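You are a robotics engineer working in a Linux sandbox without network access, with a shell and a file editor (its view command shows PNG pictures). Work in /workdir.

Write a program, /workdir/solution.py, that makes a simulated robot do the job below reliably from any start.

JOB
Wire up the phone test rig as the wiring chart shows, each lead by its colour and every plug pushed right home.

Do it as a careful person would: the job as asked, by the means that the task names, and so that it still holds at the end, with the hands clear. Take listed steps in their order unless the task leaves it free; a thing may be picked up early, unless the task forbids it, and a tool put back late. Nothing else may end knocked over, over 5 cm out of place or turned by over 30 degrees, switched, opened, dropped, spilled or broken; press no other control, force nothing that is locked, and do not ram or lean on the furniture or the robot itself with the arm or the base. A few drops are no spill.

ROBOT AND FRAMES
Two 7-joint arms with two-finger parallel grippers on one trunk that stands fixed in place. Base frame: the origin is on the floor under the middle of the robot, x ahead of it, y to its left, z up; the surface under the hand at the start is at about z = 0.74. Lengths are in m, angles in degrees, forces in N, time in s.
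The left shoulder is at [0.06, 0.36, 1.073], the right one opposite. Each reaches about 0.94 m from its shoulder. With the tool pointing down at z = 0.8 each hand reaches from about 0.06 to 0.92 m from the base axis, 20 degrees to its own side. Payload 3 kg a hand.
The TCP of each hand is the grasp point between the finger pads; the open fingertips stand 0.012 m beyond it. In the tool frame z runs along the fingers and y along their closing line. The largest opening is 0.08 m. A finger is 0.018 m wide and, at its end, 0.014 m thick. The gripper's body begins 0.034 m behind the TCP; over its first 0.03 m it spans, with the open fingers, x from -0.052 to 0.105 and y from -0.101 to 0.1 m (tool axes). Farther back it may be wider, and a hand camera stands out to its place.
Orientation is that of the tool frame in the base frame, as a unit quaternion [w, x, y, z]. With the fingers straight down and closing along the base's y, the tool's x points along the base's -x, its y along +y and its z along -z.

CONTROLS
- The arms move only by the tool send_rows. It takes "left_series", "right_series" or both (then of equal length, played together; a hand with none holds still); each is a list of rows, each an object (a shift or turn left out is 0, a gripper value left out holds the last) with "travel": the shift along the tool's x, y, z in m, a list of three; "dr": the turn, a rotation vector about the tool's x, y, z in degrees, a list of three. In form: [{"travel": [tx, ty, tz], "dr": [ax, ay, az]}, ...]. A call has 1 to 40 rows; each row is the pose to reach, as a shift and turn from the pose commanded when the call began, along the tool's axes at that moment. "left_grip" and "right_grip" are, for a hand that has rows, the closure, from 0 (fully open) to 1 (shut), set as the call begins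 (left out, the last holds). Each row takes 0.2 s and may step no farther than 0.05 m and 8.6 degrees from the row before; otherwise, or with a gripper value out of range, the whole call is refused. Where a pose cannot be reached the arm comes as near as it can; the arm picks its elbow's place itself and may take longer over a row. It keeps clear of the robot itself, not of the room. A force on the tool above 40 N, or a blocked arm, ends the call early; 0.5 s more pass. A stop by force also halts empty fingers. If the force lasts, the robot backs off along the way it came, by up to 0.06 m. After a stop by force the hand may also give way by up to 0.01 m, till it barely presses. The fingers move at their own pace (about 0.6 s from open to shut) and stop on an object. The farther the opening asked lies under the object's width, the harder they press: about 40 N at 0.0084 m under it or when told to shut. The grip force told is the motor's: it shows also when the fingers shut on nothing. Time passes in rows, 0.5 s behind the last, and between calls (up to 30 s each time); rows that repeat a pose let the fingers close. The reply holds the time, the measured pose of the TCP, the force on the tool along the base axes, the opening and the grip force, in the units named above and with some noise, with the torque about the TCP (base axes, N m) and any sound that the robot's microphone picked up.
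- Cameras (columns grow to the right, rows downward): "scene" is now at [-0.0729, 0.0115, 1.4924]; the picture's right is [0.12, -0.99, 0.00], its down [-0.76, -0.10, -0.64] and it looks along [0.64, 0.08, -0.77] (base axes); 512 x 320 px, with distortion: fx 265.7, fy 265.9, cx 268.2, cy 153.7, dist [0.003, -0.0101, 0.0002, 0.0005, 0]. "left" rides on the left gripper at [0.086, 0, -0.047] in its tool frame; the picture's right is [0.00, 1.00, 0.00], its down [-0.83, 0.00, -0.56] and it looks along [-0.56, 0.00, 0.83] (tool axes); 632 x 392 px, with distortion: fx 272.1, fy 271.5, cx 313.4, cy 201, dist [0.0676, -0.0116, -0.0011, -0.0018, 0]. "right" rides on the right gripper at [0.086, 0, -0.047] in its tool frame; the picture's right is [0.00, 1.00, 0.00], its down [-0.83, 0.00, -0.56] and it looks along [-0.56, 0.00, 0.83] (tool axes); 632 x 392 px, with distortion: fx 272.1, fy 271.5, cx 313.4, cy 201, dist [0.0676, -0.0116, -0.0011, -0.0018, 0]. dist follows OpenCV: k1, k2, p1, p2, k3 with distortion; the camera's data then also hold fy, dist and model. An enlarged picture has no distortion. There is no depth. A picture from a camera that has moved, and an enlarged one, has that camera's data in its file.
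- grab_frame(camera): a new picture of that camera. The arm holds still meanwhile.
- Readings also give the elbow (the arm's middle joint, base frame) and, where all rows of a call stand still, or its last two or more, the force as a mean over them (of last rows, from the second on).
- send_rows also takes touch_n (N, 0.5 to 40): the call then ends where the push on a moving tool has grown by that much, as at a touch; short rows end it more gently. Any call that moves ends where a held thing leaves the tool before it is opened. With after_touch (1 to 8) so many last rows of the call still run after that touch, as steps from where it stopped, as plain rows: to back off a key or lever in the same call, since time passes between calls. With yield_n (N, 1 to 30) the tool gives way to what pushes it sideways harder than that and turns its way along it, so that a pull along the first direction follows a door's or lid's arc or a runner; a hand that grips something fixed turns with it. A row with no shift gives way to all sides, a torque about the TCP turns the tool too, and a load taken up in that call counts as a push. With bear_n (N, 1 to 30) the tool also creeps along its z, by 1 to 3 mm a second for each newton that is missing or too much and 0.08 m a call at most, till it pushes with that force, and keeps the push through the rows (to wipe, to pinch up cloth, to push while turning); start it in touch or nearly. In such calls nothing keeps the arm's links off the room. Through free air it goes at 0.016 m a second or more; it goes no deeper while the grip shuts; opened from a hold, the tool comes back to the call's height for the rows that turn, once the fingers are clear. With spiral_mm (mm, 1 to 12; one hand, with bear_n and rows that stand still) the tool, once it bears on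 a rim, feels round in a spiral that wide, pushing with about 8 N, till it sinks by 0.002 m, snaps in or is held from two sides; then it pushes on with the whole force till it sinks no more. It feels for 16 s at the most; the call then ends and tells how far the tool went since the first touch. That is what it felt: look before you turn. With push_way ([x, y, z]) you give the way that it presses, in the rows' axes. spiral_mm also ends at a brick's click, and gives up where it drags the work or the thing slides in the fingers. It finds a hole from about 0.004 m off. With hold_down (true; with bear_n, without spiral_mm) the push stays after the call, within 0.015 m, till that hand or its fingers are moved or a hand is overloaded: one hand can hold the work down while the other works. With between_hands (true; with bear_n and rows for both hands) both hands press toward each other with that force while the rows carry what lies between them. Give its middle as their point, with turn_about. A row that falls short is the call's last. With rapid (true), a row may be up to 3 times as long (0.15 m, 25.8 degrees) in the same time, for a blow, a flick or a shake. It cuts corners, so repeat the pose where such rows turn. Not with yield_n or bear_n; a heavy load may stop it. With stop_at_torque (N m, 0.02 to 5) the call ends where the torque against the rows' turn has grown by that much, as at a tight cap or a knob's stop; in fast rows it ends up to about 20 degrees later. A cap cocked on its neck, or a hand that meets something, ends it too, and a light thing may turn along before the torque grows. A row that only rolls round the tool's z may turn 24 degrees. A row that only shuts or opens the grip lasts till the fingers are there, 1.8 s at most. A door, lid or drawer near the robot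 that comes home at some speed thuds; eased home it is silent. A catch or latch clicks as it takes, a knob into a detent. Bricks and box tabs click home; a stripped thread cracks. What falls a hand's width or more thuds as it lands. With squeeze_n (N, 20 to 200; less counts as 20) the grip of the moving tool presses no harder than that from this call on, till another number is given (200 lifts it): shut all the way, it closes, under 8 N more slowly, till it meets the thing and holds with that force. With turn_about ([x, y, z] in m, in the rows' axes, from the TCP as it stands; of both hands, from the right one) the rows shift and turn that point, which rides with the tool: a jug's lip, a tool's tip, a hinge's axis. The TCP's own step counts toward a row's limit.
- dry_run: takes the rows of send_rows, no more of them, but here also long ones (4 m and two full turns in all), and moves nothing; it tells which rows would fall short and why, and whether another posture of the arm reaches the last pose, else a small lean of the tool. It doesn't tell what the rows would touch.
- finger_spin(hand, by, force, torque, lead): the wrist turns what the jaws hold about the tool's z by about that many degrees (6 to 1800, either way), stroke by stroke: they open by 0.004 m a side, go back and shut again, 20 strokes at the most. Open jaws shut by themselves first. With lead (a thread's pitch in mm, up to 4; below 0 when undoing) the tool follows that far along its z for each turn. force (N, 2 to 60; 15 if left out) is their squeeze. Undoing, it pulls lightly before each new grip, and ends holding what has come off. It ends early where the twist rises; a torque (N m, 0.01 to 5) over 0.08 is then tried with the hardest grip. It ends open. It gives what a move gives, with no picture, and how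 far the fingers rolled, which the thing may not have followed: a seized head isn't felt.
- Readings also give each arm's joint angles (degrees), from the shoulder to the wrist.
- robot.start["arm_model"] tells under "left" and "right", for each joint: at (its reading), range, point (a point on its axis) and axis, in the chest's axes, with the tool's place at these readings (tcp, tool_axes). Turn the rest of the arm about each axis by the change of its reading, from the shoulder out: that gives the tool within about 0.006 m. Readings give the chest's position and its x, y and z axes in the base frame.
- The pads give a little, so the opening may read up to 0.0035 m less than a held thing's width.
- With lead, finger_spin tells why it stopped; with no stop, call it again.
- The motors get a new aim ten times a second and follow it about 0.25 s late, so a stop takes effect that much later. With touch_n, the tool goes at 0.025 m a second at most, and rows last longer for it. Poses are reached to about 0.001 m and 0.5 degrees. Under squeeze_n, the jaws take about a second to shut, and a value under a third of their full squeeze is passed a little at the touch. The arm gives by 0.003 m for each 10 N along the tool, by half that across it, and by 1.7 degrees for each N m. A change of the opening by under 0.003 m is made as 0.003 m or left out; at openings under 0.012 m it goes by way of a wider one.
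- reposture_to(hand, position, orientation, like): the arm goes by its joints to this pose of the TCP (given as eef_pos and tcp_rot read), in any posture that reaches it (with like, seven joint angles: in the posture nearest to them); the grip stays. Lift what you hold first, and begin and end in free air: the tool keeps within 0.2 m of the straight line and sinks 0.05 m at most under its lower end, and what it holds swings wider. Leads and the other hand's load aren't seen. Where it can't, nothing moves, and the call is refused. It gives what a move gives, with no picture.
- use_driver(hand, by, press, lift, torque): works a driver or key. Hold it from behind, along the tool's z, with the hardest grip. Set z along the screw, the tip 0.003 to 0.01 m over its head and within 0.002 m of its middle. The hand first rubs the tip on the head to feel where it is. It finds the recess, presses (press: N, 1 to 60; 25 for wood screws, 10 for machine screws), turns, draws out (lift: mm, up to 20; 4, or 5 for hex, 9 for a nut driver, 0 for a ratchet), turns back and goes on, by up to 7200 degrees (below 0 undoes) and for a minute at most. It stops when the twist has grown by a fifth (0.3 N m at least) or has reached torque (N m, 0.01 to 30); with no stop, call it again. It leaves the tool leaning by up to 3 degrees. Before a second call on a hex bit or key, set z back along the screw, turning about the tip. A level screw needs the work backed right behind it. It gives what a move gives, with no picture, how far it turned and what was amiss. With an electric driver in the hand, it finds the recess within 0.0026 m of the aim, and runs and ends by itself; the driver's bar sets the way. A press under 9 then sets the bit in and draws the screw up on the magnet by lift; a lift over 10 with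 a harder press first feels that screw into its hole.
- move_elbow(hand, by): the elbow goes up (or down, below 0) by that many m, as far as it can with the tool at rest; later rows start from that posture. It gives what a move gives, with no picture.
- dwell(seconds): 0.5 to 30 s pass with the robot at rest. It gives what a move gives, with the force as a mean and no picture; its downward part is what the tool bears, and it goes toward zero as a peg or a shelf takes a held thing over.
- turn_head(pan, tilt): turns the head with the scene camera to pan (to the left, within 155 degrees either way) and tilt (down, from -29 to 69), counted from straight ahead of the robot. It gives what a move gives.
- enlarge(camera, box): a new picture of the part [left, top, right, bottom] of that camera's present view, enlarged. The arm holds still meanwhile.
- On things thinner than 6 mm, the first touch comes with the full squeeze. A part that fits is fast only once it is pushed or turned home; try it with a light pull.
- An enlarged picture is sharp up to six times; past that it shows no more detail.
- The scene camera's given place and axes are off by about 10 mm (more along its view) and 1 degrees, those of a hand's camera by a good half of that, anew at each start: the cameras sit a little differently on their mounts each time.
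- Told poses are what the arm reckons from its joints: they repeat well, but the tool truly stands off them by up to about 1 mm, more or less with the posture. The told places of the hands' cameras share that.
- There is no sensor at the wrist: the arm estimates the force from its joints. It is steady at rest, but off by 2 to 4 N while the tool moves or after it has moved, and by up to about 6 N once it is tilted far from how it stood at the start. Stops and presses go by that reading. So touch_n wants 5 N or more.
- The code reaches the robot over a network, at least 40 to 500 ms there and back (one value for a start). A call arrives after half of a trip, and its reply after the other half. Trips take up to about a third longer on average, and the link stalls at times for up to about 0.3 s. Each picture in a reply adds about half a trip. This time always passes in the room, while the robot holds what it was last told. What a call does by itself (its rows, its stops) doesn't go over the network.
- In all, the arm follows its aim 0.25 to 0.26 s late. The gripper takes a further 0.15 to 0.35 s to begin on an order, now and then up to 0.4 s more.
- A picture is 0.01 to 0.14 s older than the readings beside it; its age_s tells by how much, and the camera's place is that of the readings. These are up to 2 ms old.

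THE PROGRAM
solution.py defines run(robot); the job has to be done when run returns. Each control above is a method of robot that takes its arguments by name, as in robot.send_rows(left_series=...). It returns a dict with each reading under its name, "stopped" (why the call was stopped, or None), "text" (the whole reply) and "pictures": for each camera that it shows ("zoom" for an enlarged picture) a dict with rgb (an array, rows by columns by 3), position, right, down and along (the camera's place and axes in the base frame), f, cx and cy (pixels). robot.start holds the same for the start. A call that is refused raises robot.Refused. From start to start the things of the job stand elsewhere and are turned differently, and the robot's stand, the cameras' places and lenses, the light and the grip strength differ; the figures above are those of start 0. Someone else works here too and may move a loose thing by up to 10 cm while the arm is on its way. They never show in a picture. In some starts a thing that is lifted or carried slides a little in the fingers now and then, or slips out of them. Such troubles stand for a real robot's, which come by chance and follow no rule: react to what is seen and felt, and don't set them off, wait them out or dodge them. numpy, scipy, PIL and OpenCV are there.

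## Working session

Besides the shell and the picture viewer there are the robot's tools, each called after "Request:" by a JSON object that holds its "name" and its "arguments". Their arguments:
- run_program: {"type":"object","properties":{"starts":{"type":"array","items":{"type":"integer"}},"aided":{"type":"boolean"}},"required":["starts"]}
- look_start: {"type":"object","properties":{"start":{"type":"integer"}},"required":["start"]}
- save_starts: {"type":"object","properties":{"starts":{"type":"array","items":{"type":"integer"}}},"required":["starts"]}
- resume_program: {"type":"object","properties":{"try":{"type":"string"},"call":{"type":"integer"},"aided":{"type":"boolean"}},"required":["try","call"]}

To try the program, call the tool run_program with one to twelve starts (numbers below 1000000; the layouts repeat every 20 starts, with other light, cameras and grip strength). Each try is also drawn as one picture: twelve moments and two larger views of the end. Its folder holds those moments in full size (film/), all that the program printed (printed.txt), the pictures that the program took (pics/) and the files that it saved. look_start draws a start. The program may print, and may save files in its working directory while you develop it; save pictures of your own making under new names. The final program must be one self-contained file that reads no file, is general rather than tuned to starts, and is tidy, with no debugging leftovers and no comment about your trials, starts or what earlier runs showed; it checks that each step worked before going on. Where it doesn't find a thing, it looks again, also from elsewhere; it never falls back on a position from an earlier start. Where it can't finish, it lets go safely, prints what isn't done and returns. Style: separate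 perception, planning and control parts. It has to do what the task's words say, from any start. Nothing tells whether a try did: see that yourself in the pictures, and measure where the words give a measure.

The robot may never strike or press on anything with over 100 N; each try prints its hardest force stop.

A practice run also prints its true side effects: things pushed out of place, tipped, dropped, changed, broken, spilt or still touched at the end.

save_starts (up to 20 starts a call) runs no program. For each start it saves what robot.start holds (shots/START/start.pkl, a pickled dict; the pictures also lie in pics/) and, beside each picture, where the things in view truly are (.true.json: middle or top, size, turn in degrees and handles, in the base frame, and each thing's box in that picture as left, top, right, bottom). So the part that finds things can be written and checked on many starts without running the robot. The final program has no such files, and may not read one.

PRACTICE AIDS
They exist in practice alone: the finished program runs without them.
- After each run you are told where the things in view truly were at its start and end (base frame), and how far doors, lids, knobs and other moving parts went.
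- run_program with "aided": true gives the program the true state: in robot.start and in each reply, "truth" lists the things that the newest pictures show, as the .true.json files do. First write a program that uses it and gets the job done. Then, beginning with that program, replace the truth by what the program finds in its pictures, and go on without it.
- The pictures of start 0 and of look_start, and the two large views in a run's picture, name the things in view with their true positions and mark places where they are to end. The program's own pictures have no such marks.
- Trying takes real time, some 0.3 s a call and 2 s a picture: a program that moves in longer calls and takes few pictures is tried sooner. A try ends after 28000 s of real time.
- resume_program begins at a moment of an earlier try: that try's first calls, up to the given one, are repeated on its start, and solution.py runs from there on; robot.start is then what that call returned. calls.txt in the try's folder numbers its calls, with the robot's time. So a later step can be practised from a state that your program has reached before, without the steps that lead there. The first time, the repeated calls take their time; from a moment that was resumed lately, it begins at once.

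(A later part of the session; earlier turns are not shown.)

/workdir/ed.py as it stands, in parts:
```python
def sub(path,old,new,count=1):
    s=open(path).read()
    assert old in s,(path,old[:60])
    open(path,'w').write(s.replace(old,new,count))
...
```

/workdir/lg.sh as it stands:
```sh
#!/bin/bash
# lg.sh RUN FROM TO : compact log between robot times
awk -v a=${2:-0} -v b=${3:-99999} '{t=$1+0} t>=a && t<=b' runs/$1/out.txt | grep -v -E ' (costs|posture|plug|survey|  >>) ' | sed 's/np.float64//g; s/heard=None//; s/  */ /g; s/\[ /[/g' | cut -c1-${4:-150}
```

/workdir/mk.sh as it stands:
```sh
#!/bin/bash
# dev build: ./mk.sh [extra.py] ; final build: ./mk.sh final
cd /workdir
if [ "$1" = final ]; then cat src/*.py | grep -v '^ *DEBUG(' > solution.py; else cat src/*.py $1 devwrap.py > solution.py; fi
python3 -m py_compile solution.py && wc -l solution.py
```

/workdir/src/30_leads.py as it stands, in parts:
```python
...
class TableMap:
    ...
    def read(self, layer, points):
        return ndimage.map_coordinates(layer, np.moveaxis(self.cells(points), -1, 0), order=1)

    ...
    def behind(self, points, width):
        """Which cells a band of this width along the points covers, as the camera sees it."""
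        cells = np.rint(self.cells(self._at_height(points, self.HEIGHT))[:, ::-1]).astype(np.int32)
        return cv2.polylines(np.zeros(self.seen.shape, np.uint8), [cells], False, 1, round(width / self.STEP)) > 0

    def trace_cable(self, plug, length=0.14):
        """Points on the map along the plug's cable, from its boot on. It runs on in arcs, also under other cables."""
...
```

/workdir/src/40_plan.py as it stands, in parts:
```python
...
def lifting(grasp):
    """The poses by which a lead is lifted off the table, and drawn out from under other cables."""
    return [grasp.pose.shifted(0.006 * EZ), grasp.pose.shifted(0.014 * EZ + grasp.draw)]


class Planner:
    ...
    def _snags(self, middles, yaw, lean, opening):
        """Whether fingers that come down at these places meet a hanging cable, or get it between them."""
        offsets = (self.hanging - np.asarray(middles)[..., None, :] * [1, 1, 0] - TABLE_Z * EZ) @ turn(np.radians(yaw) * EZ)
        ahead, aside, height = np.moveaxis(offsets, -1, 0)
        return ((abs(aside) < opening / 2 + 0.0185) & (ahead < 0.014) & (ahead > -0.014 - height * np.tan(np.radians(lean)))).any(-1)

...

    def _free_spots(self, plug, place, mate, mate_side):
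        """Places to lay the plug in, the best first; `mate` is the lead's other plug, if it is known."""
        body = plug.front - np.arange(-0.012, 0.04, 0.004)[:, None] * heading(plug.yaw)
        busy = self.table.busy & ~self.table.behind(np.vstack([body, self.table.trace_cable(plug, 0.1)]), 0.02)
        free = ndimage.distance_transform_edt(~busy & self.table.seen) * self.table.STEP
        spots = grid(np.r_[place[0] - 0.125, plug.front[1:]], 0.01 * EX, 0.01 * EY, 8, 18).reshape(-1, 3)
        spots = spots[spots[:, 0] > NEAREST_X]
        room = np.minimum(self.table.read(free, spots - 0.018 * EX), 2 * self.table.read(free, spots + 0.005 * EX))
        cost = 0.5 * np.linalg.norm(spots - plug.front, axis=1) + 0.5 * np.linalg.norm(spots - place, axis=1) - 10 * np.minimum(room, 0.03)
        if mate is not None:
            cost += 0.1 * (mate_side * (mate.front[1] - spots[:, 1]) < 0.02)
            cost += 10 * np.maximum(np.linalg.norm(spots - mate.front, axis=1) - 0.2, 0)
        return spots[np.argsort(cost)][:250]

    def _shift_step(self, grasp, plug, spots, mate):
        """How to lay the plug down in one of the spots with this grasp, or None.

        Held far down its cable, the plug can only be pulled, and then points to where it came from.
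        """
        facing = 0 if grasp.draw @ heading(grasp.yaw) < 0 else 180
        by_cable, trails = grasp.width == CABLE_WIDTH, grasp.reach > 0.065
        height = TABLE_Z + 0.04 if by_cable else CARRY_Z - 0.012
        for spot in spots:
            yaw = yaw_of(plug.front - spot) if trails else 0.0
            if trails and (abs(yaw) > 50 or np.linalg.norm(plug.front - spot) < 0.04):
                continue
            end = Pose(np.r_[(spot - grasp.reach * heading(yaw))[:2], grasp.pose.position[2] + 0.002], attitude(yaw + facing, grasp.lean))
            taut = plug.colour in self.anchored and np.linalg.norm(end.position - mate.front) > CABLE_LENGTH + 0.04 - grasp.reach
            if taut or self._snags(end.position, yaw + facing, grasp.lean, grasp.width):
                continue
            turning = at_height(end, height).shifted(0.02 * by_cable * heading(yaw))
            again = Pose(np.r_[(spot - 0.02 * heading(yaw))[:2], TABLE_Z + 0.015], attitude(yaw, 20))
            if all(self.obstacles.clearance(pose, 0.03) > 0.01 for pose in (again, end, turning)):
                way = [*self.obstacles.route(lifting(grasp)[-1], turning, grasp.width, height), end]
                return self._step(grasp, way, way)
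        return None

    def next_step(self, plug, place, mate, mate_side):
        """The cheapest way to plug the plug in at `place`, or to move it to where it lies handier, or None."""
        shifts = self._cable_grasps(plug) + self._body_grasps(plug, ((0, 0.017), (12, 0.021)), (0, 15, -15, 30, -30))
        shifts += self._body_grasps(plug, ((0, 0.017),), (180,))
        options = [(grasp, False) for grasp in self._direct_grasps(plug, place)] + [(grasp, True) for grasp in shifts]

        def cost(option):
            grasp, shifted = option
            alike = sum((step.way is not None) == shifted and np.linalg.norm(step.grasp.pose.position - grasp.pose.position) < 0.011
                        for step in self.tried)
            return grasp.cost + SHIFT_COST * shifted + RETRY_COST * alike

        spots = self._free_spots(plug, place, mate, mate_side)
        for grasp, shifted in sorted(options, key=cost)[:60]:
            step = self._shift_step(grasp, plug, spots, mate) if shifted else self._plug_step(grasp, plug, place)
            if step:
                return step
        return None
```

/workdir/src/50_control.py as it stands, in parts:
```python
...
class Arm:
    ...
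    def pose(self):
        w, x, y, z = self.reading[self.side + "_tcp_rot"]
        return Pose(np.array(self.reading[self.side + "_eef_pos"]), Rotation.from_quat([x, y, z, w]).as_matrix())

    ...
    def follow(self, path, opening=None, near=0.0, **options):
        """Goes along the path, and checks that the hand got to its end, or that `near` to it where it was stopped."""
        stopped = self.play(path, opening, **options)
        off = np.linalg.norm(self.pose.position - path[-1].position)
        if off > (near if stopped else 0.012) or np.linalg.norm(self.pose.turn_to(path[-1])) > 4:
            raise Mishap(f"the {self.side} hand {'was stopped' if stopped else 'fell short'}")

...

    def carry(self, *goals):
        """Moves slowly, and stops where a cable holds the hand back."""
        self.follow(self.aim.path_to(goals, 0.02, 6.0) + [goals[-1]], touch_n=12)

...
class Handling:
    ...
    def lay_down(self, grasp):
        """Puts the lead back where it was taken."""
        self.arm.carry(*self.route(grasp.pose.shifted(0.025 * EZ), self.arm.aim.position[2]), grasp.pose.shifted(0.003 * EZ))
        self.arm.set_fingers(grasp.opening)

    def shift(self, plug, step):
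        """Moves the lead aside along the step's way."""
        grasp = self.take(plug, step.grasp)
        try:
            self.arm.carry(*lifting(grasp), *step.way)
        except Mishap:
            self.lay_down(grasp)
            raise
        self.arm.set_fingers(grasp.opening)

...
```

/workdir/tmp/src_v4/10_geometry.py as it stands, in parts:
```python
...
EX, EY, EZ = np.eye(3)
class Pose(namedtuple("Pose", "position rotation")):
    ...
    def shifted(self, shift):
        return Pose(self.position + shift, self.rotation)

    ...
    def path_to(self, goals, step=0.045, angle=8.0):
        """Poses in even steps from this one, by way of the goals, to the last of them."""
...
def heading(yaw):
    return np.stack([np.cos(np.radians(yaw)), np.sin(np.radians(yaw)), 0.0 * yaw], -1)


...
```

View /workdir/tmp/a.png

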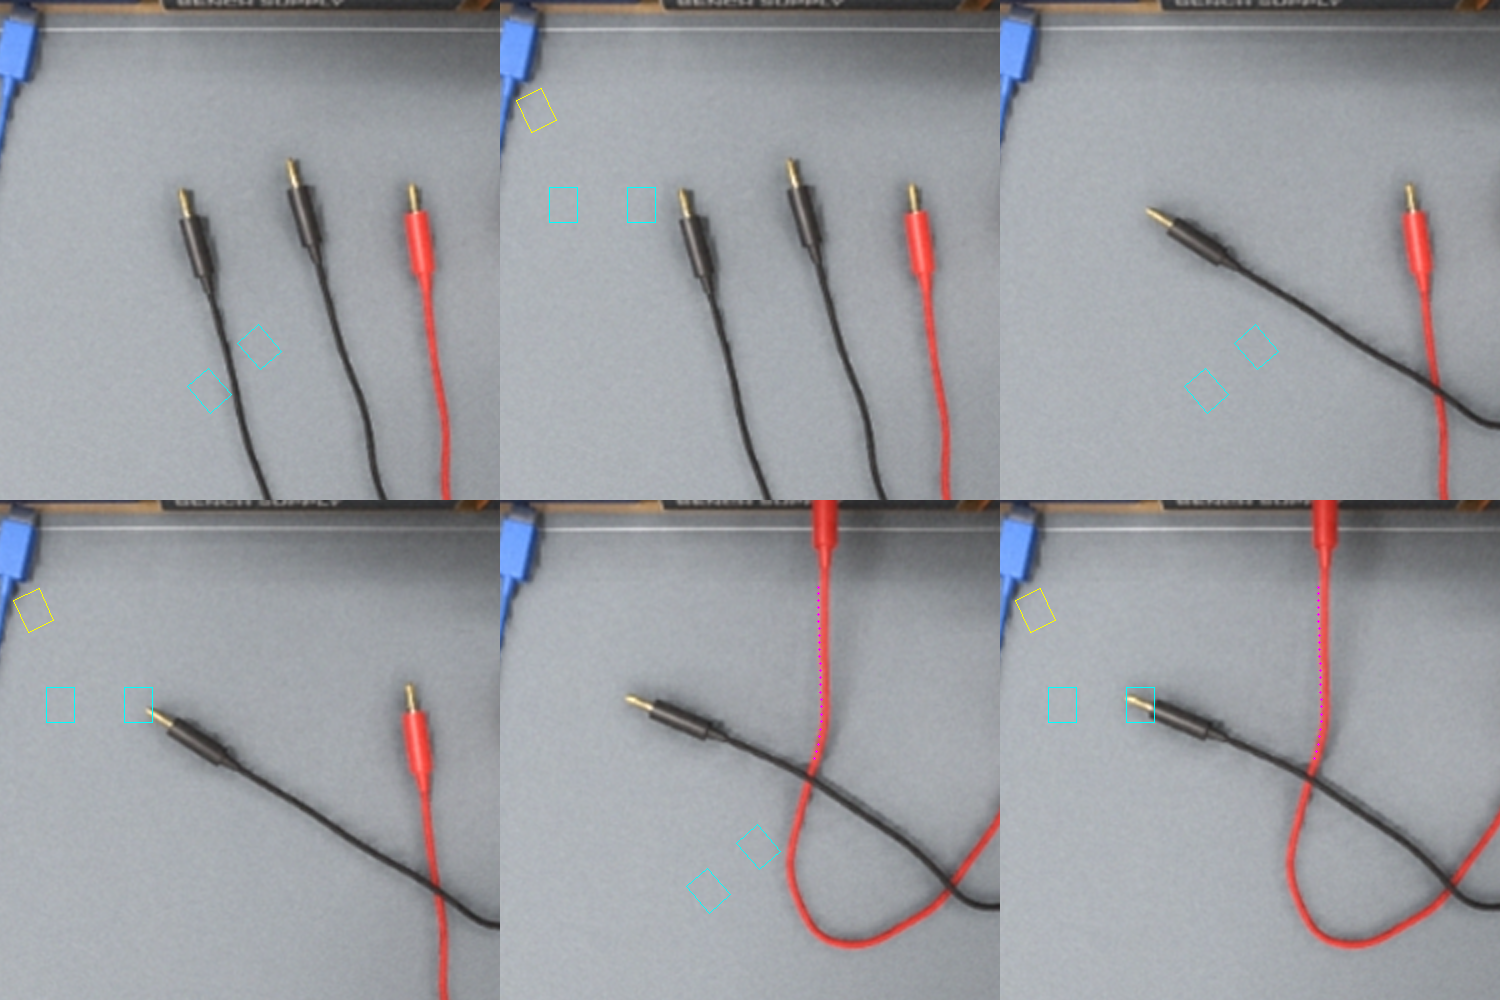

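```bash
cd /workdir; python3 - <<'E'
from ed import *
p='src/40_plan.py'
sub(p,'''    def _free_spots(self, plug, place, mate, mate_side):
        """Places to lay the plug in, the best first; `mate` is the lead's other plug, if it is known."""
        body = plug.front - np.arange(-0.012, 0.04, 0.004)[:, None] * heading(plug.yaw)
        busy = self.table.busy & ~self.table.behind(np.vstack([body, self.table.trace_cable(plug, 0.1)]), 0.02)
        free = ndimage.distance_transform_edt(~busy & self.table.seen) * self.table.STEP
''','''    def _free_room(self, plug):
        """For each cell of the map, how far the nearest thing is, but for this end of a lead."""
        body = plug.front - np.arange(-0.012, 0.04, 0.004)[:, None] * heading(plug.yaw)
        busy = self.table.busy & ~self.table.behind(np.vstack([body, self.table.trace_cable(plug)]), 0.02)
        return ndimage.distance_transform_edt(~busy & self.table.seen) * self.table.STEP

    def _free_spots(self, plug, place, free, mate, mate_side):
        """Places to lay the plug in, the best first; `mate` is the lead's other plug, if it is known."""
''')
sub(p,'def _shift_step(self, grasp, plug, spots, mate):','def _shift_step(self, grasp, plug, spots, free, mate):')
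sub(p,'''            if taut or self._snags(end.position, yaw + facing, grasp.lean, grasp.width):
''','''            narrow = self.table.read(free, end.position[None])[0] < grasp.width / 2 + 0.018
            if taut or narrow or self._snags(end.position, yaw + facing, grasp.lean, grasp.width):
''')
sub(p,'''        spots = self._free_spots(plug, place, mate, mate_side)
''','''        free = self._free_room(plug)
        spots = self._free_spots(plug, place, free, mate, mate_side)
''')
sub(p,'self._shift_step(grasp, plug, spots, mate)','self._shift_step(grasp, plug, spots, free, mate)')
p='src/50_control.py'
sub(p,'''    def carry(self, *goals):
        """Moves slowly, and stops where a cable holds the hand back."""
        self.follow(self.aim.path_to(goals, 0.02, 6.0) + [goals[-1]], touch_n=12)''','''    def carry(self, *goals, near=0.0):
        """Moves slowly, and stops where a cable holds the hand back."""
        self.follow(self.aim.path_to(goals, 0.02, 6.0) + [goals[-1]], near=near, touch_n=12)''')
sub(p,'self.arm.carry(*lifting(grasp), *step.way)','self.arm.carry(*lifting(grasp), *step.way, near=0.012)')
sub(p,'grasp.pose.shifted(0.003 * EZ))\n        self.arm.set_fingers','grasp.pose.shifted(0.003 * EZ), near=0.012)\n        self.arm.set_fingers')
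E
python3 t27.py | head -4; ./mk.sh
cat > p2.py <<'E'
import sys,re
# very short: one token per step
for run in sys.argv[2:]:
    out=[];n=0
    for l in open(f'runs/{run}/out.txt'):
        m=re.search(r'^(\d+)s c(\d+) p(\d+) +(\S+)',l)
        if not m:
            if 'Error' in l: out.append(l.strip())
            continue
        if m[4]=='STEP':
            n+=1
            if n>int(sys.argv[1]): break
            k=re.search(r'k=(\d+)',l)[1]; g=[float(x) for x in re.findall(r'\((-?[\d.]+)\)',l)]
            e=re.search(r'entry=\[(.*?)\]',l); e=f'~{1000*sum(float(x)**2 for x in e[1].split())**.5:.0f}' if e else ''
            if 'shift=None' in l: out.append(f' {k}{e}'+(f'(c{g[5]:.0f},p{m[3]})' if g and g[5]>=40 else ''))
            else: out.append(f' S{k}{e}(p{m[3]},r{g[2]*1000:.0f},c{g[5]:.0f})')
        elif m[4]=='MISHAP':
            w=l.split('what=')[1]; out.append('!'+next((b for a,b in(('stopped','stop'),('short','reach'),("can't be",'NOSTEP'),('close on','grip'),('badly','bad'),('slipped','slip'),('longer','gone'),('holds','HOLD'),("wasn't",'lost'),('find','miss')) if a in w),'?')+f'[{m[3]}]')
        elif m[4]=='hooked' and out[-1]!='^': out.append('^')
        elif m[4]=='>>' and 'pop' in l: out.append('POP')
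        elif m[4]=='>>' and 'its limit' in l: out.append('LIMIT')
        elif m[4]=='finished': out.append(f' | {m[1]}s')
    print(run[4:],''.join(out))
E
```

```text
010_start17 19 [0] (array([ 10.   ,  12.   ,   0.141,   0.004,   0.019, 145.6  ]), None, set(), array([0.4693, 0.0915, 0.7553])) 0.2
010_start17 19 [1] (array([24.906, 12.   ,  0.055,  0.004,  0.025, 69.6  ]), None, set(), array([0.5545, 0.1859, 0.7553])) 0.2
010_start17 28 [0] (array([ 11.5  ,  12.   ,   0.141,   0.004,   0.019, 145.6  ]), None, set(), array([0.4729, 0.1184, 0.7553])) 0.2
010_start17 28 [1] (array([25.   , 12.   ,  0.055,  0.004,  0.025, 69.6  ]), None, set(), array([0.5545, 0.1859, 0.7553])) 0.2
1794 solution.py
```

Request:
{"name": "run_program", "arguments": {"starts": [1,4,5,10,12,13,17,9], "aided": true}}

```text
start 1: the program ran to its end; ended at 678 s after 437 calls; force stops 0; side effects: none; picture: runs/017_start1/film.png
truly, at the start (base frame, m): blue lead middle [0.532, 0.383, 0.742]; blue phone plug middle [0.637, 0.42, 0.744], turned -85.0 degrees; blue usb plug middle [0.641, 0.364, 0.744], turned -85.0 degrees; red lead middle [0.532, 0.165, 0.742]; red banana plug middle [0.643, 0.138, 0.745], turned -118.0 degrees; red banana plug middle [0.617, 0.088, 0.745], turned -118.0 degrees; black lead middle [0.505, 0.28, 0.742]; black banana plug middle [0.616, 0.252, 0.745], turned -119.0 degrees; black banana plug middle [0.59, 0.203, 0.745], turned -119.0 degrees; white lead middle [0.54, -0.012, 0.742]; white usb plug middle [0.64, 0.037, 0.744], turned -79.0 degrees; white phone plug middle [0.65, -0.018, 0.744], turned -79.0 degrees; yellow lead middle [0.489, -0.142, 0.743]; yellow usb plug middle [0.594, -0.173, 0.745], turned -120.0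 degrees; yellow power plug middle [0.571, -0.222, 0.745], turned -121.0 degrees; green lead middle [0.545, -0.115, 0.743]
truly, at the end (base frame, m): blue lead middle [0.585, 0.32, 0.759]; blue phone plug middle [0.69, 0.361, 0.776], turned -89.0 degrees; blue usb plug middle [0.691, 0.28, 0.776], turned -90.0 degrees; red lead middle [0.585, 0.176, 0.758]; red banana plug middle [0.693, 0.228, 0.776], turned -90.0 degrees; red banana plug middle [0.693, 0.122, 0.776], turned -90.0 degrees; black lead middle [0.584, 0.133, 0.758]; black banana plug middle [0.692, 0.186, 0.775], turned -90.0 degrees; black banana plug middle [0.693, 0.084, 0.776], turned -90.0 degrees; white lead middle [0.591, -0.042, 0.758]; white usb plug middle [0.691, 0.042, 0.776], turned -88.0 degrees; white phone plug middle [0.691, -0.087, 0.776], turned -91.0 degrees; yellow lead middle [0.598, -0.108, 0.762]; yellow usb plug middle [0.691, 0.002, 0.776], turned -90.0 degrees; yellow power plug middle [0.691, -0.221, 0.776], turned -91.0 degrees; green lead middle [0.586, -0.137, 0.759]
All twelve plugs are home.

start 4: the program ran to its end; ended at 635 s after 420 calls; force stops 0; side effects: none; picture: runs/017_start4/film.png
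truly, at the start (base frame, m): blue lead middle [0.492, 0.331, 0.742]; blue phone plug middle [0.599, 0.36, 0.744], turned -89.0 degrees; blue usb plug middle [0.6, 0.304, 0.744], turned -89.0 degrees; red lead middle [0.407, 0.077, 0.742]; red banana plug middle [0.519, 0.101, 0.745], turned -92.0 degrees; red banana plug middle [0.517, 0.045, 0.745], turned -92.0 degrees; black lead middle [0.434, 0.232, 0.742]; black banana plug middle [0.549, 0.233, 0.745], turned -104.0 degrees; black banana plug middle [0.536, 0.179, 0.745], turned -104.0 degrees; white lead middle [0.539, 0.036, 0.742]; white usb plug middle [0.614, 0.105, 0.744], turned -119.0 degrees; white phone plug middle [0.587, 0.056, 0.744], turned -119.0 degrees; yellow lead middle [0.389, -0.221, 0.742]; yellow usb plug middle [0.477, -0.153, 0.744], turned -67.0 degrees; yellow power plug middle [0.5, -0.204, 0.745], turned -67.0 degrees; green lead middle [0.518, -0.226, 0.743]
truly, at the end (base frame, m): blue lead middle [0.535, 0.268, 0.759]; blue phone plug middle [0.641, 0.311, 0.776], turned -89.0 degrees; blue usb plug middle [0.641, 0.23, 0.776], turned -90.0 degrees; red lead middle [0.536, 0.11, 0.759]; red banana plug middle [0.643, 0.178, 0.776], turned -90.0 degrees; red banana plug middle [0.642, 0.072, 0.776], turned -90.0 degrees; black lead middle [0.534, 0.093, 0.759]; black banana plug middle [0.643, 0.136, 0.776], turned -90.0 degrees; black banana plug middle [0.642, 0.034, 0.776], turned -90.0 degrees; white lead middle [0.553, -0.111, 0.761]; white usb plug middle [0.641, -0.008, 0.776], turned -90.0 degrees; white phone plug middle [0.641, -0.137, 0.776], turned -91.0 degrees; yellow lead middle [0.549, -0.159, 0.759]; yellow usb plug middle [0.641, -0.048, 0.776], turned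 -89.0 degrees; yellow power plug middle [0.641, -0.271, 0.776], turned -90.0 degrees; green lead middle [0.536, -0.202, 0.758]
All twelve plugs are home.

start 5: the program ran to its end; ended at 648 s after 434 calls; force stops 0; side effects: none; picture: runs/017_start5/film.png
truly, at the start (base frame, m): blue lead middle [0.353, 0.27, 0.743]; blue phone plug middle [0.441, 0.331, 0.744], turned -70.0 degrees; blue usb plug middle [0.47, 0.271, 0.744], turned -80.0 degrees; red lead middle [0.393, 0.093, 0.742]; red banana plug middle [0.489, 0.156, 0.745], turned -71.0 degrees; red banana plug middle [0.507, 0.102, 0.745], turned -71.0 degrees; black lead middle [0.442, 0.26, 0.742]; black banana plug middle [0.557, 0.275, 0.745], turned -95.0 degrees; black banana plug middle [0.55, 0.219, 0.745], turned -95.0 degrees; white lead middle [0.35, -0.001, 0.743]; white usb plug middle [0.456, 0.031, 0.744], turned -86.0 degrees; white phone plug middle [0.457, -0.01, 0.745], turned -82.0 degrees; yellow lead middle [0.391, -0.218, 0.742]; yellow usb plug middle [0.501, -0.197, 0.744], turned -94.0 degrees; yellow power plug middle [0.498, -0.252, 0.745], turned -94.0 degrees; green lead middle [0.426, -0.06, 0.742]
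truly, at the end (base frame, m): blue lead middle [0.485, 0.323, 0.759]; blue phone plug middle [0.591, 0.361, 0.776], turned -90.0 degrees; blue usb plug middle [0.591, 0.28, 0.776], turned -90.0 degrees; red lead middle [0.484, 0.176, 0.758]; red banana plug middle [0.593, 0.228, 0.776], turned -90.0 degrees; red banana plug middle [0.592, 0.122, 0.776], turned -90.0 degrees; black lead middle [0.484, 0.134, 0.759]; black banana plug middle [0.593, 0.186, 0.776], turned -90.0 degrees; black banana plug middle [0.593, 0.084, 0.776], turned -90.0 degrees; white lead middle [0.491, -0.041, 0.758]; white usb plug middle [0.591, 0.042, 0.776], turned -90.0 degrees; white phone plug middle [0.591, -0.087, 0.776], turned -91.0 degrees; yellow lead middle [0.498, -0.109, 0.763]; yellow usb plug middle [0.591, 0.002, 0.776], turned -89.0 degrees; yellow power plug middle [0.591, -0.221, 0.776], turned -90.0 degrees; green lead middle [0.486, -0.137, 0.757]
All twelve plugs are home.

start 10: the program ran to its end; ended at 1479 s after 730 calls; force stops 0; side effects: none; picture: runs/017_start10/film.png
truly, at the start (base frame, m): blue lead middle [0.376, 0.188, 0.742]; blue phone plug middle [0.486, 0.204, 0.744], turned -96.0 degrees; blue usb plug middle [0.48, 0.149, 0.744], turned -96.0 degrees; red lead middle [0.415, -0.139, 0.743]; red banana plug middle [0.498, -0.061, 0.745], turned -66.0 degrees; red banana plug middle [0.526, -0.11, 0.745], turned -61.0 degrees; black lead middle [0.411, 0.079, 0.742]; black banana plug middle [0.525, 0.091, 0.745], turned -98.0 degrees; black banana plug middle [0.517, 0.036, 0.745], turned -98.0 degrees; white lead middle [0.334, -0.164, 0.743]; white usb plug middle [0.439, -0.128, 0.745], turned -86.0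 degrees; white phone plug middle [0.442, -0.175, 0.745], turned -82.0 degrees; yellow lead middle [0.439, -0.399, 0.743]; yellow usb plug middle [0.545, -0.401, 0.744], turned -105.0 degrees; yellow power plug middle [0.541, -0.458, 0.745], turned -108.0 degrees; green lead middle [0.398, -0.334, 0.743]
truly, at the end (base frame, m): blue lead middle [0.485, 0.119, 0.76]; blue phone plug middle [0.59, 0.161, 0.776], turned -90.0 degrees; blue usb plug middle [0.591, 0.08, 0.776], turned -90.0 degrees; red lead middle [0.531, -0.085, 0.769]; red banana plug middle [0.593, 0.028, 0.776], turned -89.0 degrees; red banana plug middle [0.592, -0.078, 0.776], turned -90.0 degrees; black lead middle [0.487, -0.084, 0.779]; black banana plug middle [0.593, -0.014, 0.776], turned -90.0 degrees; black banana plug middle [0.593, -0.116, 0.776], turned -90.0 degrees; white lead middle [0.558, -0.183, 0.771]; white usb plug middle [0.589, -0.158, 0.776], turned 90.0 degrees; white phone plug middle [0.592, -0.305, 0.745], turned -136.0 degrees; yellow lead middle [0.506, -0.319, 0.764]; yellow usb plug middle [0.591, -0.198, 0.775], turned -89.0 degrees; yellow power plug middle [0.592, -0.421, 0.776], turned -90.0 degrees; green lead middle [0.506, -0.31, 0.759]
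Going on from a new look: the fingers didn't close on the white lead alone.
Going on from a new look: the fingers didn't close on the white lead alone.
Going on from a new look: the fingers didn't close on the white lead alone.
Going on from a new look: the fingers didn't close on the white lead alone.
Going on from a new look: the right hand was stopped.
Going on from a new look: the white lead can't be reached.
Going on from a new look: the white lead can't be reached.
Going on from a new look: the white lead can't be reached.
Going on from a new look: the white lead can't be reached.
Going on from a new look: the white lead can't be reached.
Going on from a new look: the white lead can't be reached.
Going on from a new look: the white lead can't be reached.
Going on from a new look: the white lead can't be reached.
Going on from a new look: the white lead can't be reached.
Going on from a new look: the white lead can't be reached.
Going on from a new look: the white lead can't be reached.
Going on from a new look: the white lead can't be reached.
Going on from a new look: the white lead can't be reached.
Going on from a new look: the white lead can't be reached.
Going on from a new look: the white lead can't be reached.
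Going on from a new look: the white lead can't be reached.
Going on from a new look: the white lead can't be reached.
Going on from a new look: the white lead can't be reached.
Going on from a new look: the white lead can't be reached.
Going on from a new look: the white lead can't be reached.
Going on from a new look: the white lead can't be reached.
Going on from a new look: the white lead can't be reached.
Going on from a new look: the white lead can't be reached.
Going on from a new look: the white lead can't be reached.
Not plugged in: red phone.

start 12: the program ran to its end; ended at 802 s after 416 calls; force stops 0; side effects: none; picture: runs/017_start12/film.png
truly, at the start (base frame, m): blue lead middle [0.541, 0.23, 0.742]; blue phone plug middle [0.639, 0.282, 0.744], turned -77.0 degrees; blue usb plug middle [0.652, 0.228, 0.744], turned -77.0 degrees; red lead middle [0.547, 0.071, 0.742]; red banana plug middle [0.662, 0.05, 0.745], turned -119.0 degrees; red banana plug middle [0.635, 0.0, 0.745], turned -119.0 degrees; black lead middle [0.491, 0.155, 0.742]; black banana plug middle [0.606, 0.15, 0.745], turned -106.0 degrees; black banana plug middle [0.59, 0.097, 0.745], turned -106.0 degrees; white lead middle [0.517, -0.062, 0.742]; white usb plug middle [0.628, -0.055, 0.744], turned -101.0 degrees; white phone plug middle [0.617, -0.11, 0.744], turned -101.0 degrees; yellow lead middle [0.513, -0.293, 0.742]; yellow usb plug middle [0.625, -0.305, 0.744], turned -110.0 degrees; yellow power plug middle [0.606, -0.358, 0.745], turned -110.0 degrees; green lead middle [0.523, -0.172, 0.742]
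truly, at the end (base frame, m): blue lead middle [0.585, 0.223, 0.759]; blue phone plug middle [0.69, 0.261, 0.776], turned -90.0 degrees; blue usb plug middle [0.691, 0.18, 0.776], turned -90.0 degrees; red lead middle [0.586, 0.06, 0.759]; red banana plug middle [0.693, 0.128, 0.776], turned -90.0 degrees; red banana plug middle [0.692, 0.022, 0.776], turned -90.0 degrees; black lead middle [0.585, 0.042, 0.756]; black banana plug middle [0.693, 0.086, 0.776], turned -90.0 degrees; black banana plug middle [0.692, -0.016, 0.776], turned -90.0 degrees; white lead middle [0.588, -0.122, 0.758]; white usb plug middle [0.691, -0.058, 0.776], turned -90.0 degrees; white phone plug middle [0.691, -0.187, 0.776], turned -91.0 degrees; yellow lead middle [0.598, -0.209, 0.763]; yellow usb plug middle [0.691, -0.098, 0.776], turned -90.0 degrees; yellow power plug middle [0.692, -0.321, 0.776], turned -90.0 degrees; green lead middle [0.584, -0.244, 0.757]
All twelve plugs are home.

start 13: the program ran to its end; ended at 900 s after 482 calls; force stops 0; side effects: none; picture: runs/017_start13/film.png
truly, at the start (base frame, m): blue lead middle [0.506, 0.363, 0.742]; blue phone plug middle [0.61, 0.402, 0.744], turned -84.0 degrees; blue usb plug middle [0.616, 0.346, 0.744], turned -84.0 degrees; red lead middle [0.464, 0.105, 0.744]; red banana plug middle [0.576, 0.109, 0.745], turned -99.0 degrees; red banana plug middle [0.567, 0.054, 0.745], turned -99.0 degrees; black lead middle [0.471, 0.182, 0.742]; black banana plug middle [0.572, 0.237, 0.745], turned -76.0 degrees; black banana plug middle [0.586, 0.182, 0.745], turned -76.0 degrees; white lead middle [0.388, 0.085, 0.742]; white usb plug middle [0.499, 0.075, 0.744], turned -110.0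 degrees; white phone plug middle [0.48, 0.023, 0.744], turned -110.0 degrees; yellow lead middle [0.433, -0.28, 0.742]; yellow usb plug middle [0.531, -0.227, 0.744], turned -76.0 degrees; yellow power plug middle [0.545, -0.281, 0.745], turned -76.0 degrees; green lead middle [0.393, -0.107, 0.742]
truly, at the end (base frame, m): blue lead middle [0.535, 0.269, 0.759]; blue phone plug middle [0.641, 0.311, 0.776], turned -90.0 degrees; blue usb plug middle [0.641, 0.23, 0.776], turned -90.0 degrees; red lead middle [0.553, 0.082, 0.761]; red banana plug middle [0.643, 0.178, 0.776], turned -90.0 degrees; red banana plug middle [0.643, 0.072, 0.776], turned -90.0 degrees; black lead middle [0.534, 0.083, 0.76]; black banana plug middle [0.643, 0.136, 0.777], turned -89.0 degrees; black banana plug middle [0.643, 0.034, 0.776], turned -90.0 degrees; white lead middle [0.542, -0.051, 0.759]; white usb plug middle [0.641, -0.007, 0.776], turned -92.0 degrees; white phone plug middle [0.641, -0.137, 0.776], turned -91.0 degrees; yellow lead middle [0.548, -0.161, 0.76]; yellow usb plug middle [0.64, -0.049, 0.776], turned -86.0 degrees; yellow power plug middle [0.641, -0.271, 0.776], turned -91.0 degrees; green lead middle [0.534, -0.194, 0.758]
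Going on from a new look: the white plug slipped out of the fingers.
All twelve plugs are home.

start 17: the program ran to its end; ended at 682 s after 424 calls; force stops 0; side effects: none; picture: runs/017_start17/film.png
truly, at the start (base frame, m): blue lead middle [0.535, 0.28, 0.742]; blue phone plug middle [0.646, 0.284, 0.744], turned -103.0 degrees; blue usb plug middle [0.634, 0.229, 0.744], turned -103.0 degrees; red lead middle [0.435, -0.016, 0.742]; red banana plug middle [0.541, 0.028, 0.745], turned -82.0 degrees; red banana plug middle [0.549, -0.028, 0.745], turned -82.0 degrees; black lead middle [0.439, 0.083, 0.742]; black banana plug middle [0.539, 0.14, 0.745], turned -74.0 degrees; black banana plug middle [0.554, 0.086, 0.745], turned -74.0 degrees; white lead middle [0.377, -0.104, 0.742]; white usb plug middle [0.486, -0.082, 0.744], turned -93.0 degrees; white phone plug middle [0.482, -0.138, 0.744], turned -93.0 degrees; yellow lead middle [0.352, -0.377, 0.742]; yellow usb plug middle [0.454, -0.331, 0.744], turned -80.0 degrees; green lead middle [0.487, -0.295, 0.742]; green audio plug middle [0.597, -0.28, 0.745], turned -90.0 degrees
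truly, at the end (base frame, m): blue lead middle [0.535, 0.168, 0.76]; blue phone plug middle [0.641, 0.211, 0.776], turned -90.0 degrees; blue usb plug middle [0.641, 0.13, 0.776], turned -90.0 degrees; red lead middle [0.534, 0.025, 0.758]; red banana plug middle [0.642, 0.078, 0.776], turned -90.0 degrees; red banana plug middle [0.643, -0.028, 0.776], turned -90.0 degrees; black lead middle [0.533, -0.016, 0.759]; black banana plug middle [0.642, 0.036, 0.776], turned -90.0 degrees; black banana plug middle [0.642, -0.066, 0.776], turned -90.0 degrees; white lead middle [0.537, -0.171, 0.758]; white usb plug middle [0.641, -0.108, 0.776], turned -90.0 degrees; white phone plug middle [0.64, -0.237, 0.776], turned -91.0 degrees; yellow lead middle [0.548, -0.26, 0.763]; yellow usb plug middle [0.641, -0.148, 0.776], turned -89.0 degrees; yellow power plug middle [0.641, -0.371, 0.776], turned -91.0 degrees; green lead middle [0.537, -0.278, 0.758]
All twelve plugs are home.

start 9: the program ran to its end; ended at 715 s after 486 calls; force stops 0; side effects: none; picture: runs/017_start9/film.png
truly, at the start (base frame, m): blue lead middle [0.421, 0.249, 0.742]; blue phone plug middle [0.525, 0.288, 0.744], turned -84.0 degrees; blue usb plug middle [0.531, 0.232, 0.744], turned -84.0 degrees; red lead middle [0.46, 0.078, 0.742]; red banana plug middle [0.575, 0.086, 0.745], turned -100.0 degrees; red banana plug middle [0.564, 0.031, 0.745], turned -100.0 degrees; black lead middle [0.379, 0.14, 0.742]; black banana plug middle [0.482, 0.19, 0.745], turned -78.0 degrees; black banana plug middle [0.494, 0.135, 0.745], turned -79.0 degrees; white lead middle [0.359, -0.129, 0.742]; white usb plug middle [0.442, -0.055, 0.744], turned -63.0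 degrees; white phone plug middle [0.468, -0.105, 0.744], turned -63.0 degrees; yellow lead middle [0.357, -0.319, 0.743]; yellow usb plug middle [0.448, -0.255, 0.745], turned -69.0 degrees; yellow power plug middle [0.469, -0.306, 0.745], turned -69.0 degrees; green lead middle [0.469, -0.249, 0.742]
truly, at the end (base frame, m): blue lead middle [0.485, 0.218, 0.76]; blue phone plug middle [0.591, 0.261, 0.776], turned -90.0 degrees; blue usb plug middle [0.591, 0.18, 0.776], turned -90.0 degrees; red lead middle [0.484, 0.079, 0.758]; red banana plug middle [0.593, 0.128, 0.776], turned -90.0 degrees; red banana plug middle [0.592, 0.022, 0.776], turned -90.0 degrees; black lead middle [0.484, 0.033, 0.759]; black banana plug middle [0.593, 0.086, 0.776], turned -90.0 degrees; black banana plug middle [0.592, -0.016, 0.776], turned -90.0 degrees; white lead middle [0.488, -0.122, 0.758]; white usb plug middle [0.591, -0.058, 0.776], turned -89.0 degrees; white phone plug middle [0.591, -0.187, 0.776], turned -90.0 degrees; yellow lead middle [0.501, -0.207, 0.758]; yellow usb plug middle [0.591, -0.098, 0.776], turned -90.0 degrees; yellow power plug middle [0.592, -0.321, 0.776], turned -90.0 degrees; green lead middle [0.505, -0.34, 0.761]
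Going on from a new look: the right hand fell short.
Going on from a new look: the right hand fell short.
Going on from a new look: the right hand fell short.
Going on from a new look: the right hand fell short.
Going on from a new look: the right hand fell short.
Going on from a new look: the right hand fell short.
Going on from a new look: the right hand fell short.
Going on from a new look: the right hand fell short.
Going on from a new look: the right hand fell short.
Going on from a new look: the right hand fell short.
Going on from a new look: the right hand fell short.
Going on from a new look: the right hand fell short.
Going on from a new look: the right hand fell short.
Going on from a new look: the right hand fell short.
Going on from a new look: the right hand fell short.
Going on from a new look: the right hand fell short.
Going on from a new look: the right hand fell short.
Going on from a new look: the right hand fell short.
Going on from a new look: the right hand fell short.
Going on from a new look: the right hand fell short.
Going on from a new look: the right hand fell short.
Going on from a new look: the right hand fell short.
Going on from a new look: the right hand fell short.
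Going on from a new look: the right hand fell short.
Going on from a new look: the right hand fell short.
Going on from a new look: the right hand fell short.
Going on from a new look: the right hand fell short.
Going on from a new look: the right hand fell short.
Going on from a new look: the right hand fell short.
Going on from a new look: the right hand fell short.
Going on from a new look: the right hand fell short.
Stopped: the right hand fell short.
Not plugged in: red phone jack.
```

```bash
cd /workdir; python3 p2.py 20 017_start1 017_start4 017_start5 017_start10 017_start12 017_start13 017_start17 017_start9 | cut -c1-420; grep -n -m3 -B14 MISHAP runs/017_start9/out.txt | cut -c1-220 | head -40
```

```text
start1  1 5 2 4~24 3~20 0 11 6 8 7 10~0 9~4 | 678s
start4  10 7 11 9 8 6 5 4(c53,p96) 2 3 1 0 | 635s
start5  0 4 5 1 2 3~8 6 10 8 11 7~8 9~8 | 648s
start10  4 5 2 3 1 0 7 11 10 9 8~8!grip[116] 8~8!grip[124] S8~4(p130,r21,c13)!grip[132] 8~24(c43,p138) S6(p146,r63,c50) S6~4(p151,r61,c70)!grip[151] S6(p156,r53,c38) S6(p162,r61,c54)!stop[162] S6(p167,r55,c59) 6POP
start12  0 4 5 1 3 S2~4(p67,r47,c37) 2 6 10 9 8 7~0 11 | 802s
start13  10 9 11 7~16 8 6!slip[77] 6 4 5 2 3 S1(p128,r47,c50) 1 S0(p139,r77,c66) 0 | 900s
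start17  4 5 2 3 S1(p61,r55,c70) 1 S0(p72,r85,c90) 0 6 9 11 8 7 10~8 | 682s
start9  5 2 3 1 0 4 10 8 6 11(c64,p106) S7(p113,r77,c62) 7~8 S9~4(p125,r127,c139)!reach[125]!reach[125]!reach[125]!reach[125]!reach[125]!reach[125]!reach[125]!reach[125]!reach[125]!reach[125]!reach[125]!reach[125]!reach[125]!reach[125]!reach[125]!reach[125]!reach[125]!reach[125]!reach[125]!reach[125]!reach[125]!reach[125]!reach[125]!reach[125]!reach[125]!reach[125]!reach[125]!reach[125]!reach[125]!reach[125]!reach[12
230-569s c365 p121 socket score=0.7153 shift=[0.     0.7241 0.2239]
231-572s c368 p121 probe at=[-7.2 -0.1  0.2] push=3 heard=None
232-574s c369 p121 probe at=[-5.6 -0.1  0. ] push=7.4 heard=None
233-575s c370 p121 push at=[-4.  -0.3  0.1] push=9.7 f=[-9.7 -2.   1. ] heard=None
234-576s c371 p121 push at=[-2.5 -0.1  0.3] push=14.6 f=[-14.6  -2.4  -0.9] heard=None
235-576s c372 p121   >> stopped=None heard=snap
236-576s c372 p121 push at=[ 0.3327 -0.0571  0.3412] push=15.7 f=[-15.7  -2.4  -1. ] heard=snap
237-588s c379 p123 plug colour=green kind=audio at=[ 0.5351 -0.1998] yaw=90.57 q=0.9146 coarse=0.7977
238-588s c379 p123 survey side=right loose=[9] waiting=set() bulky=[]
239-588s c379 p123 costs c=[inf inf inf inf inf inf inf inf inf 0.2 inf inf]
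240-590s c382 p125 close d=[-0.0544  0.0702  0.    ] yaw=-1.994 q=0.9195 was=0.9146
241-590s c382 p125 posture room=19 same=True
242-590s c382 p125 STEP k=9 shift=[ 0.3883 -0.2817  0.7553] grasp=((62.109), (12.0), (0.127), (0.004), (0.019), (138.766)) entry=[-0.0039 -0.001   0.    ] draw=0.026 bl=set() at=[ 0.5351 -0.1998  0.7454]
243-603s c389 p125 gripped gap=0.0014 force=[-3.2 -0.9  4.9] err=[-0.3  0.4  1.4]
244:623s c393 p125 MISHAP what=the right hand fell short
245:626s c396 p125 MISHAP what=the right hand fell short
246:629s c399 p125 MISHAP what=the right hand fell short
```

```bash
cd /workdir; python3 t25.py 017_start9:106,11:113,7:125,9 017_start10:114,8:122,8:130,8; sed -n '388,402p' runs/017_start9/calls.txt | cut -c1-260; ./lg.sh 017_start10 520 760 170 | grep -v -E 'probe|push'
```

```text
106 11 q0.90 (array([21.203, 28.   ,  0.024,  0.011,  0.02 , 64.4  ]), None, {'green'}, None) 0.5
113 7 q0.60 (array([-6.039,  0.   ,  0.077,  0.004,  0.013, 62.   ]), None, set(), array([ 0.4431, -0.1883,  0.7537])) 0.8
125 9 q0.92 (array([ 61.078,  12.   ,   0.127,   0.004,   0.019, 138.612]), array([-0.0039, -0.001 ,  0.    ]), set(), array([ 0.3883, -0.2817,  0.7553])) 0.6
114 8 q0.54 (array([-47.428,  16.   ,   0.018,   0.013,   0.022,  20.964]), array([0.0031, 0.0116, 0.    ]), set(), None) 1.0
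122 8 q0.54 (array([-45.332,  28.   ,   0.024,   0.013,   0.022,  23.65 ]), array([0.0057, 0.0057, 0.    ]), set(), None) 1.0
130 8 q0.52 (array([-44.76 ,  28.   ,   0.024,   0.013,   0.022,  17.   ]), array([0.001 , 0.0039, 0.    ]), set(), None) 1.0
388 601.9 s send_rows
389 603.4 s send_rows
390 612.8 s send_rows
391 614.3 s send_rows
392 622.5 s send_rows
393 623.2 s send_rows
394 624.4 s send_rows
395 625.4 s send_rows
396 626.1 s send_rows
397 627.3 s send_rows
398 628.2 s send_rows
399 629.1 s send_rows
400 630.3 s send_rows
401 631.2 s send_rows
402 632.0 s send_rows
548s c261 p90 close d=[0.467 -0.1084 0. ] yaw=-0.2215 q=0.8968 was=0.9067
548s c261 p90 STEP k=11 shift=None grasp=((-47.166), (28.0), (0.024), (0.011), (0.023), (16.725)) entry=None draw=0.008 bl=set() at=[0.5371 -0.4435 0.7454]
560s c264 p91 hover d=[-0.6462 0.0615 0. ] yaw=0.4615 q=0.8851
566s c266 p91 gripped gap=0.0095 force=[-0.8 -1.3 1.4] err=[-0.8116 0.4849 0.3857]
574s c269 p92 hold shift=[1.4 0.4 -0.5] q=0.6259 up=-0.3882 pitch=1 edge=0.9904
574s c269 p92 socket score=0.8316 shift=[0. -0.308 -0.2014]
589s c277 p92 regrip gap=0.0098
616s c293 p99 close d=[0.1 2.4 0. ] yaw=-10.22 q=0.8105 was=0
616s c293 p99 STEP k=10 shift=None grasp=((-29.569), (28.0), (0.024), (0.011), (0.023), (24.4)) entry=None draw=0.008 bl=set() at=[0.5603 -0.2642 0.7454]
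628s c296 p100 hover d=[0.6338 -0.8308 0. ] yaw=-0.4615 q=0.807
636s c299 p100 gripped gap=0.0095 force=[-0.2 -0.6 3.6] err=[1.8 0.8 2.9]
647s c302 p101 hold shift=[-1.8 -0. 0.7] q=0.7989 up=0.592 pitch=-0.5 edge=0.7536
647s c302 p101 socket score=0.9213 shift=[0. -0.4411 0.2869]
682s c322 p107 close d=[0.0655 0.2321 0. ] yaw=-0.36 q=0.9258 was=0.9063
682s c322 p107 STEP k=9 shift=None grasp=((2.409), (20.0), (0.02), (0.011), (0.02), (6.0)) entry=None draw=0.008 bl=set() at=[0.596 -0.2696 0.7454]
687s c324 p108 hover d=[-0.4431 -0.0308 0. ] yaw=0.3508 q=0.8541
694s c326 p108 gripped gap=0.0098 force=[0.9 -1.8 4.8] err=[0.3397 0.2501 0.4973]
701s c329 p109 hold shift=[-1.9 0.1 0.7] q=0.7961 up=0.4893 pitch=-0.25 edge=0.7847
701s c329 p109 socket score=0.8538 shift=[0. -0.2333 0.0337]
736s c348 p114 close d=[-0.4 -1.4 0. ] yaw=0.8308 q=0.5391 was=0.7368
736s c348 p114 STEP k=8 shift=None grasp=((-47.428), (28.0), (0.024), (0.013), (0.022), (20.964)) entry=[0. 0.008 0. ] draw=0.026 bl=set() at=[0.501 -0.0821 0.744 ]
747s c351 p115 hover d=[2.3 -3.1 0. ] yaw=-0.2954 q=0.5197
756s c356 p116 hover d=[0.6 -1.8 0. ] yaw=-2.751 q=0.3771
```

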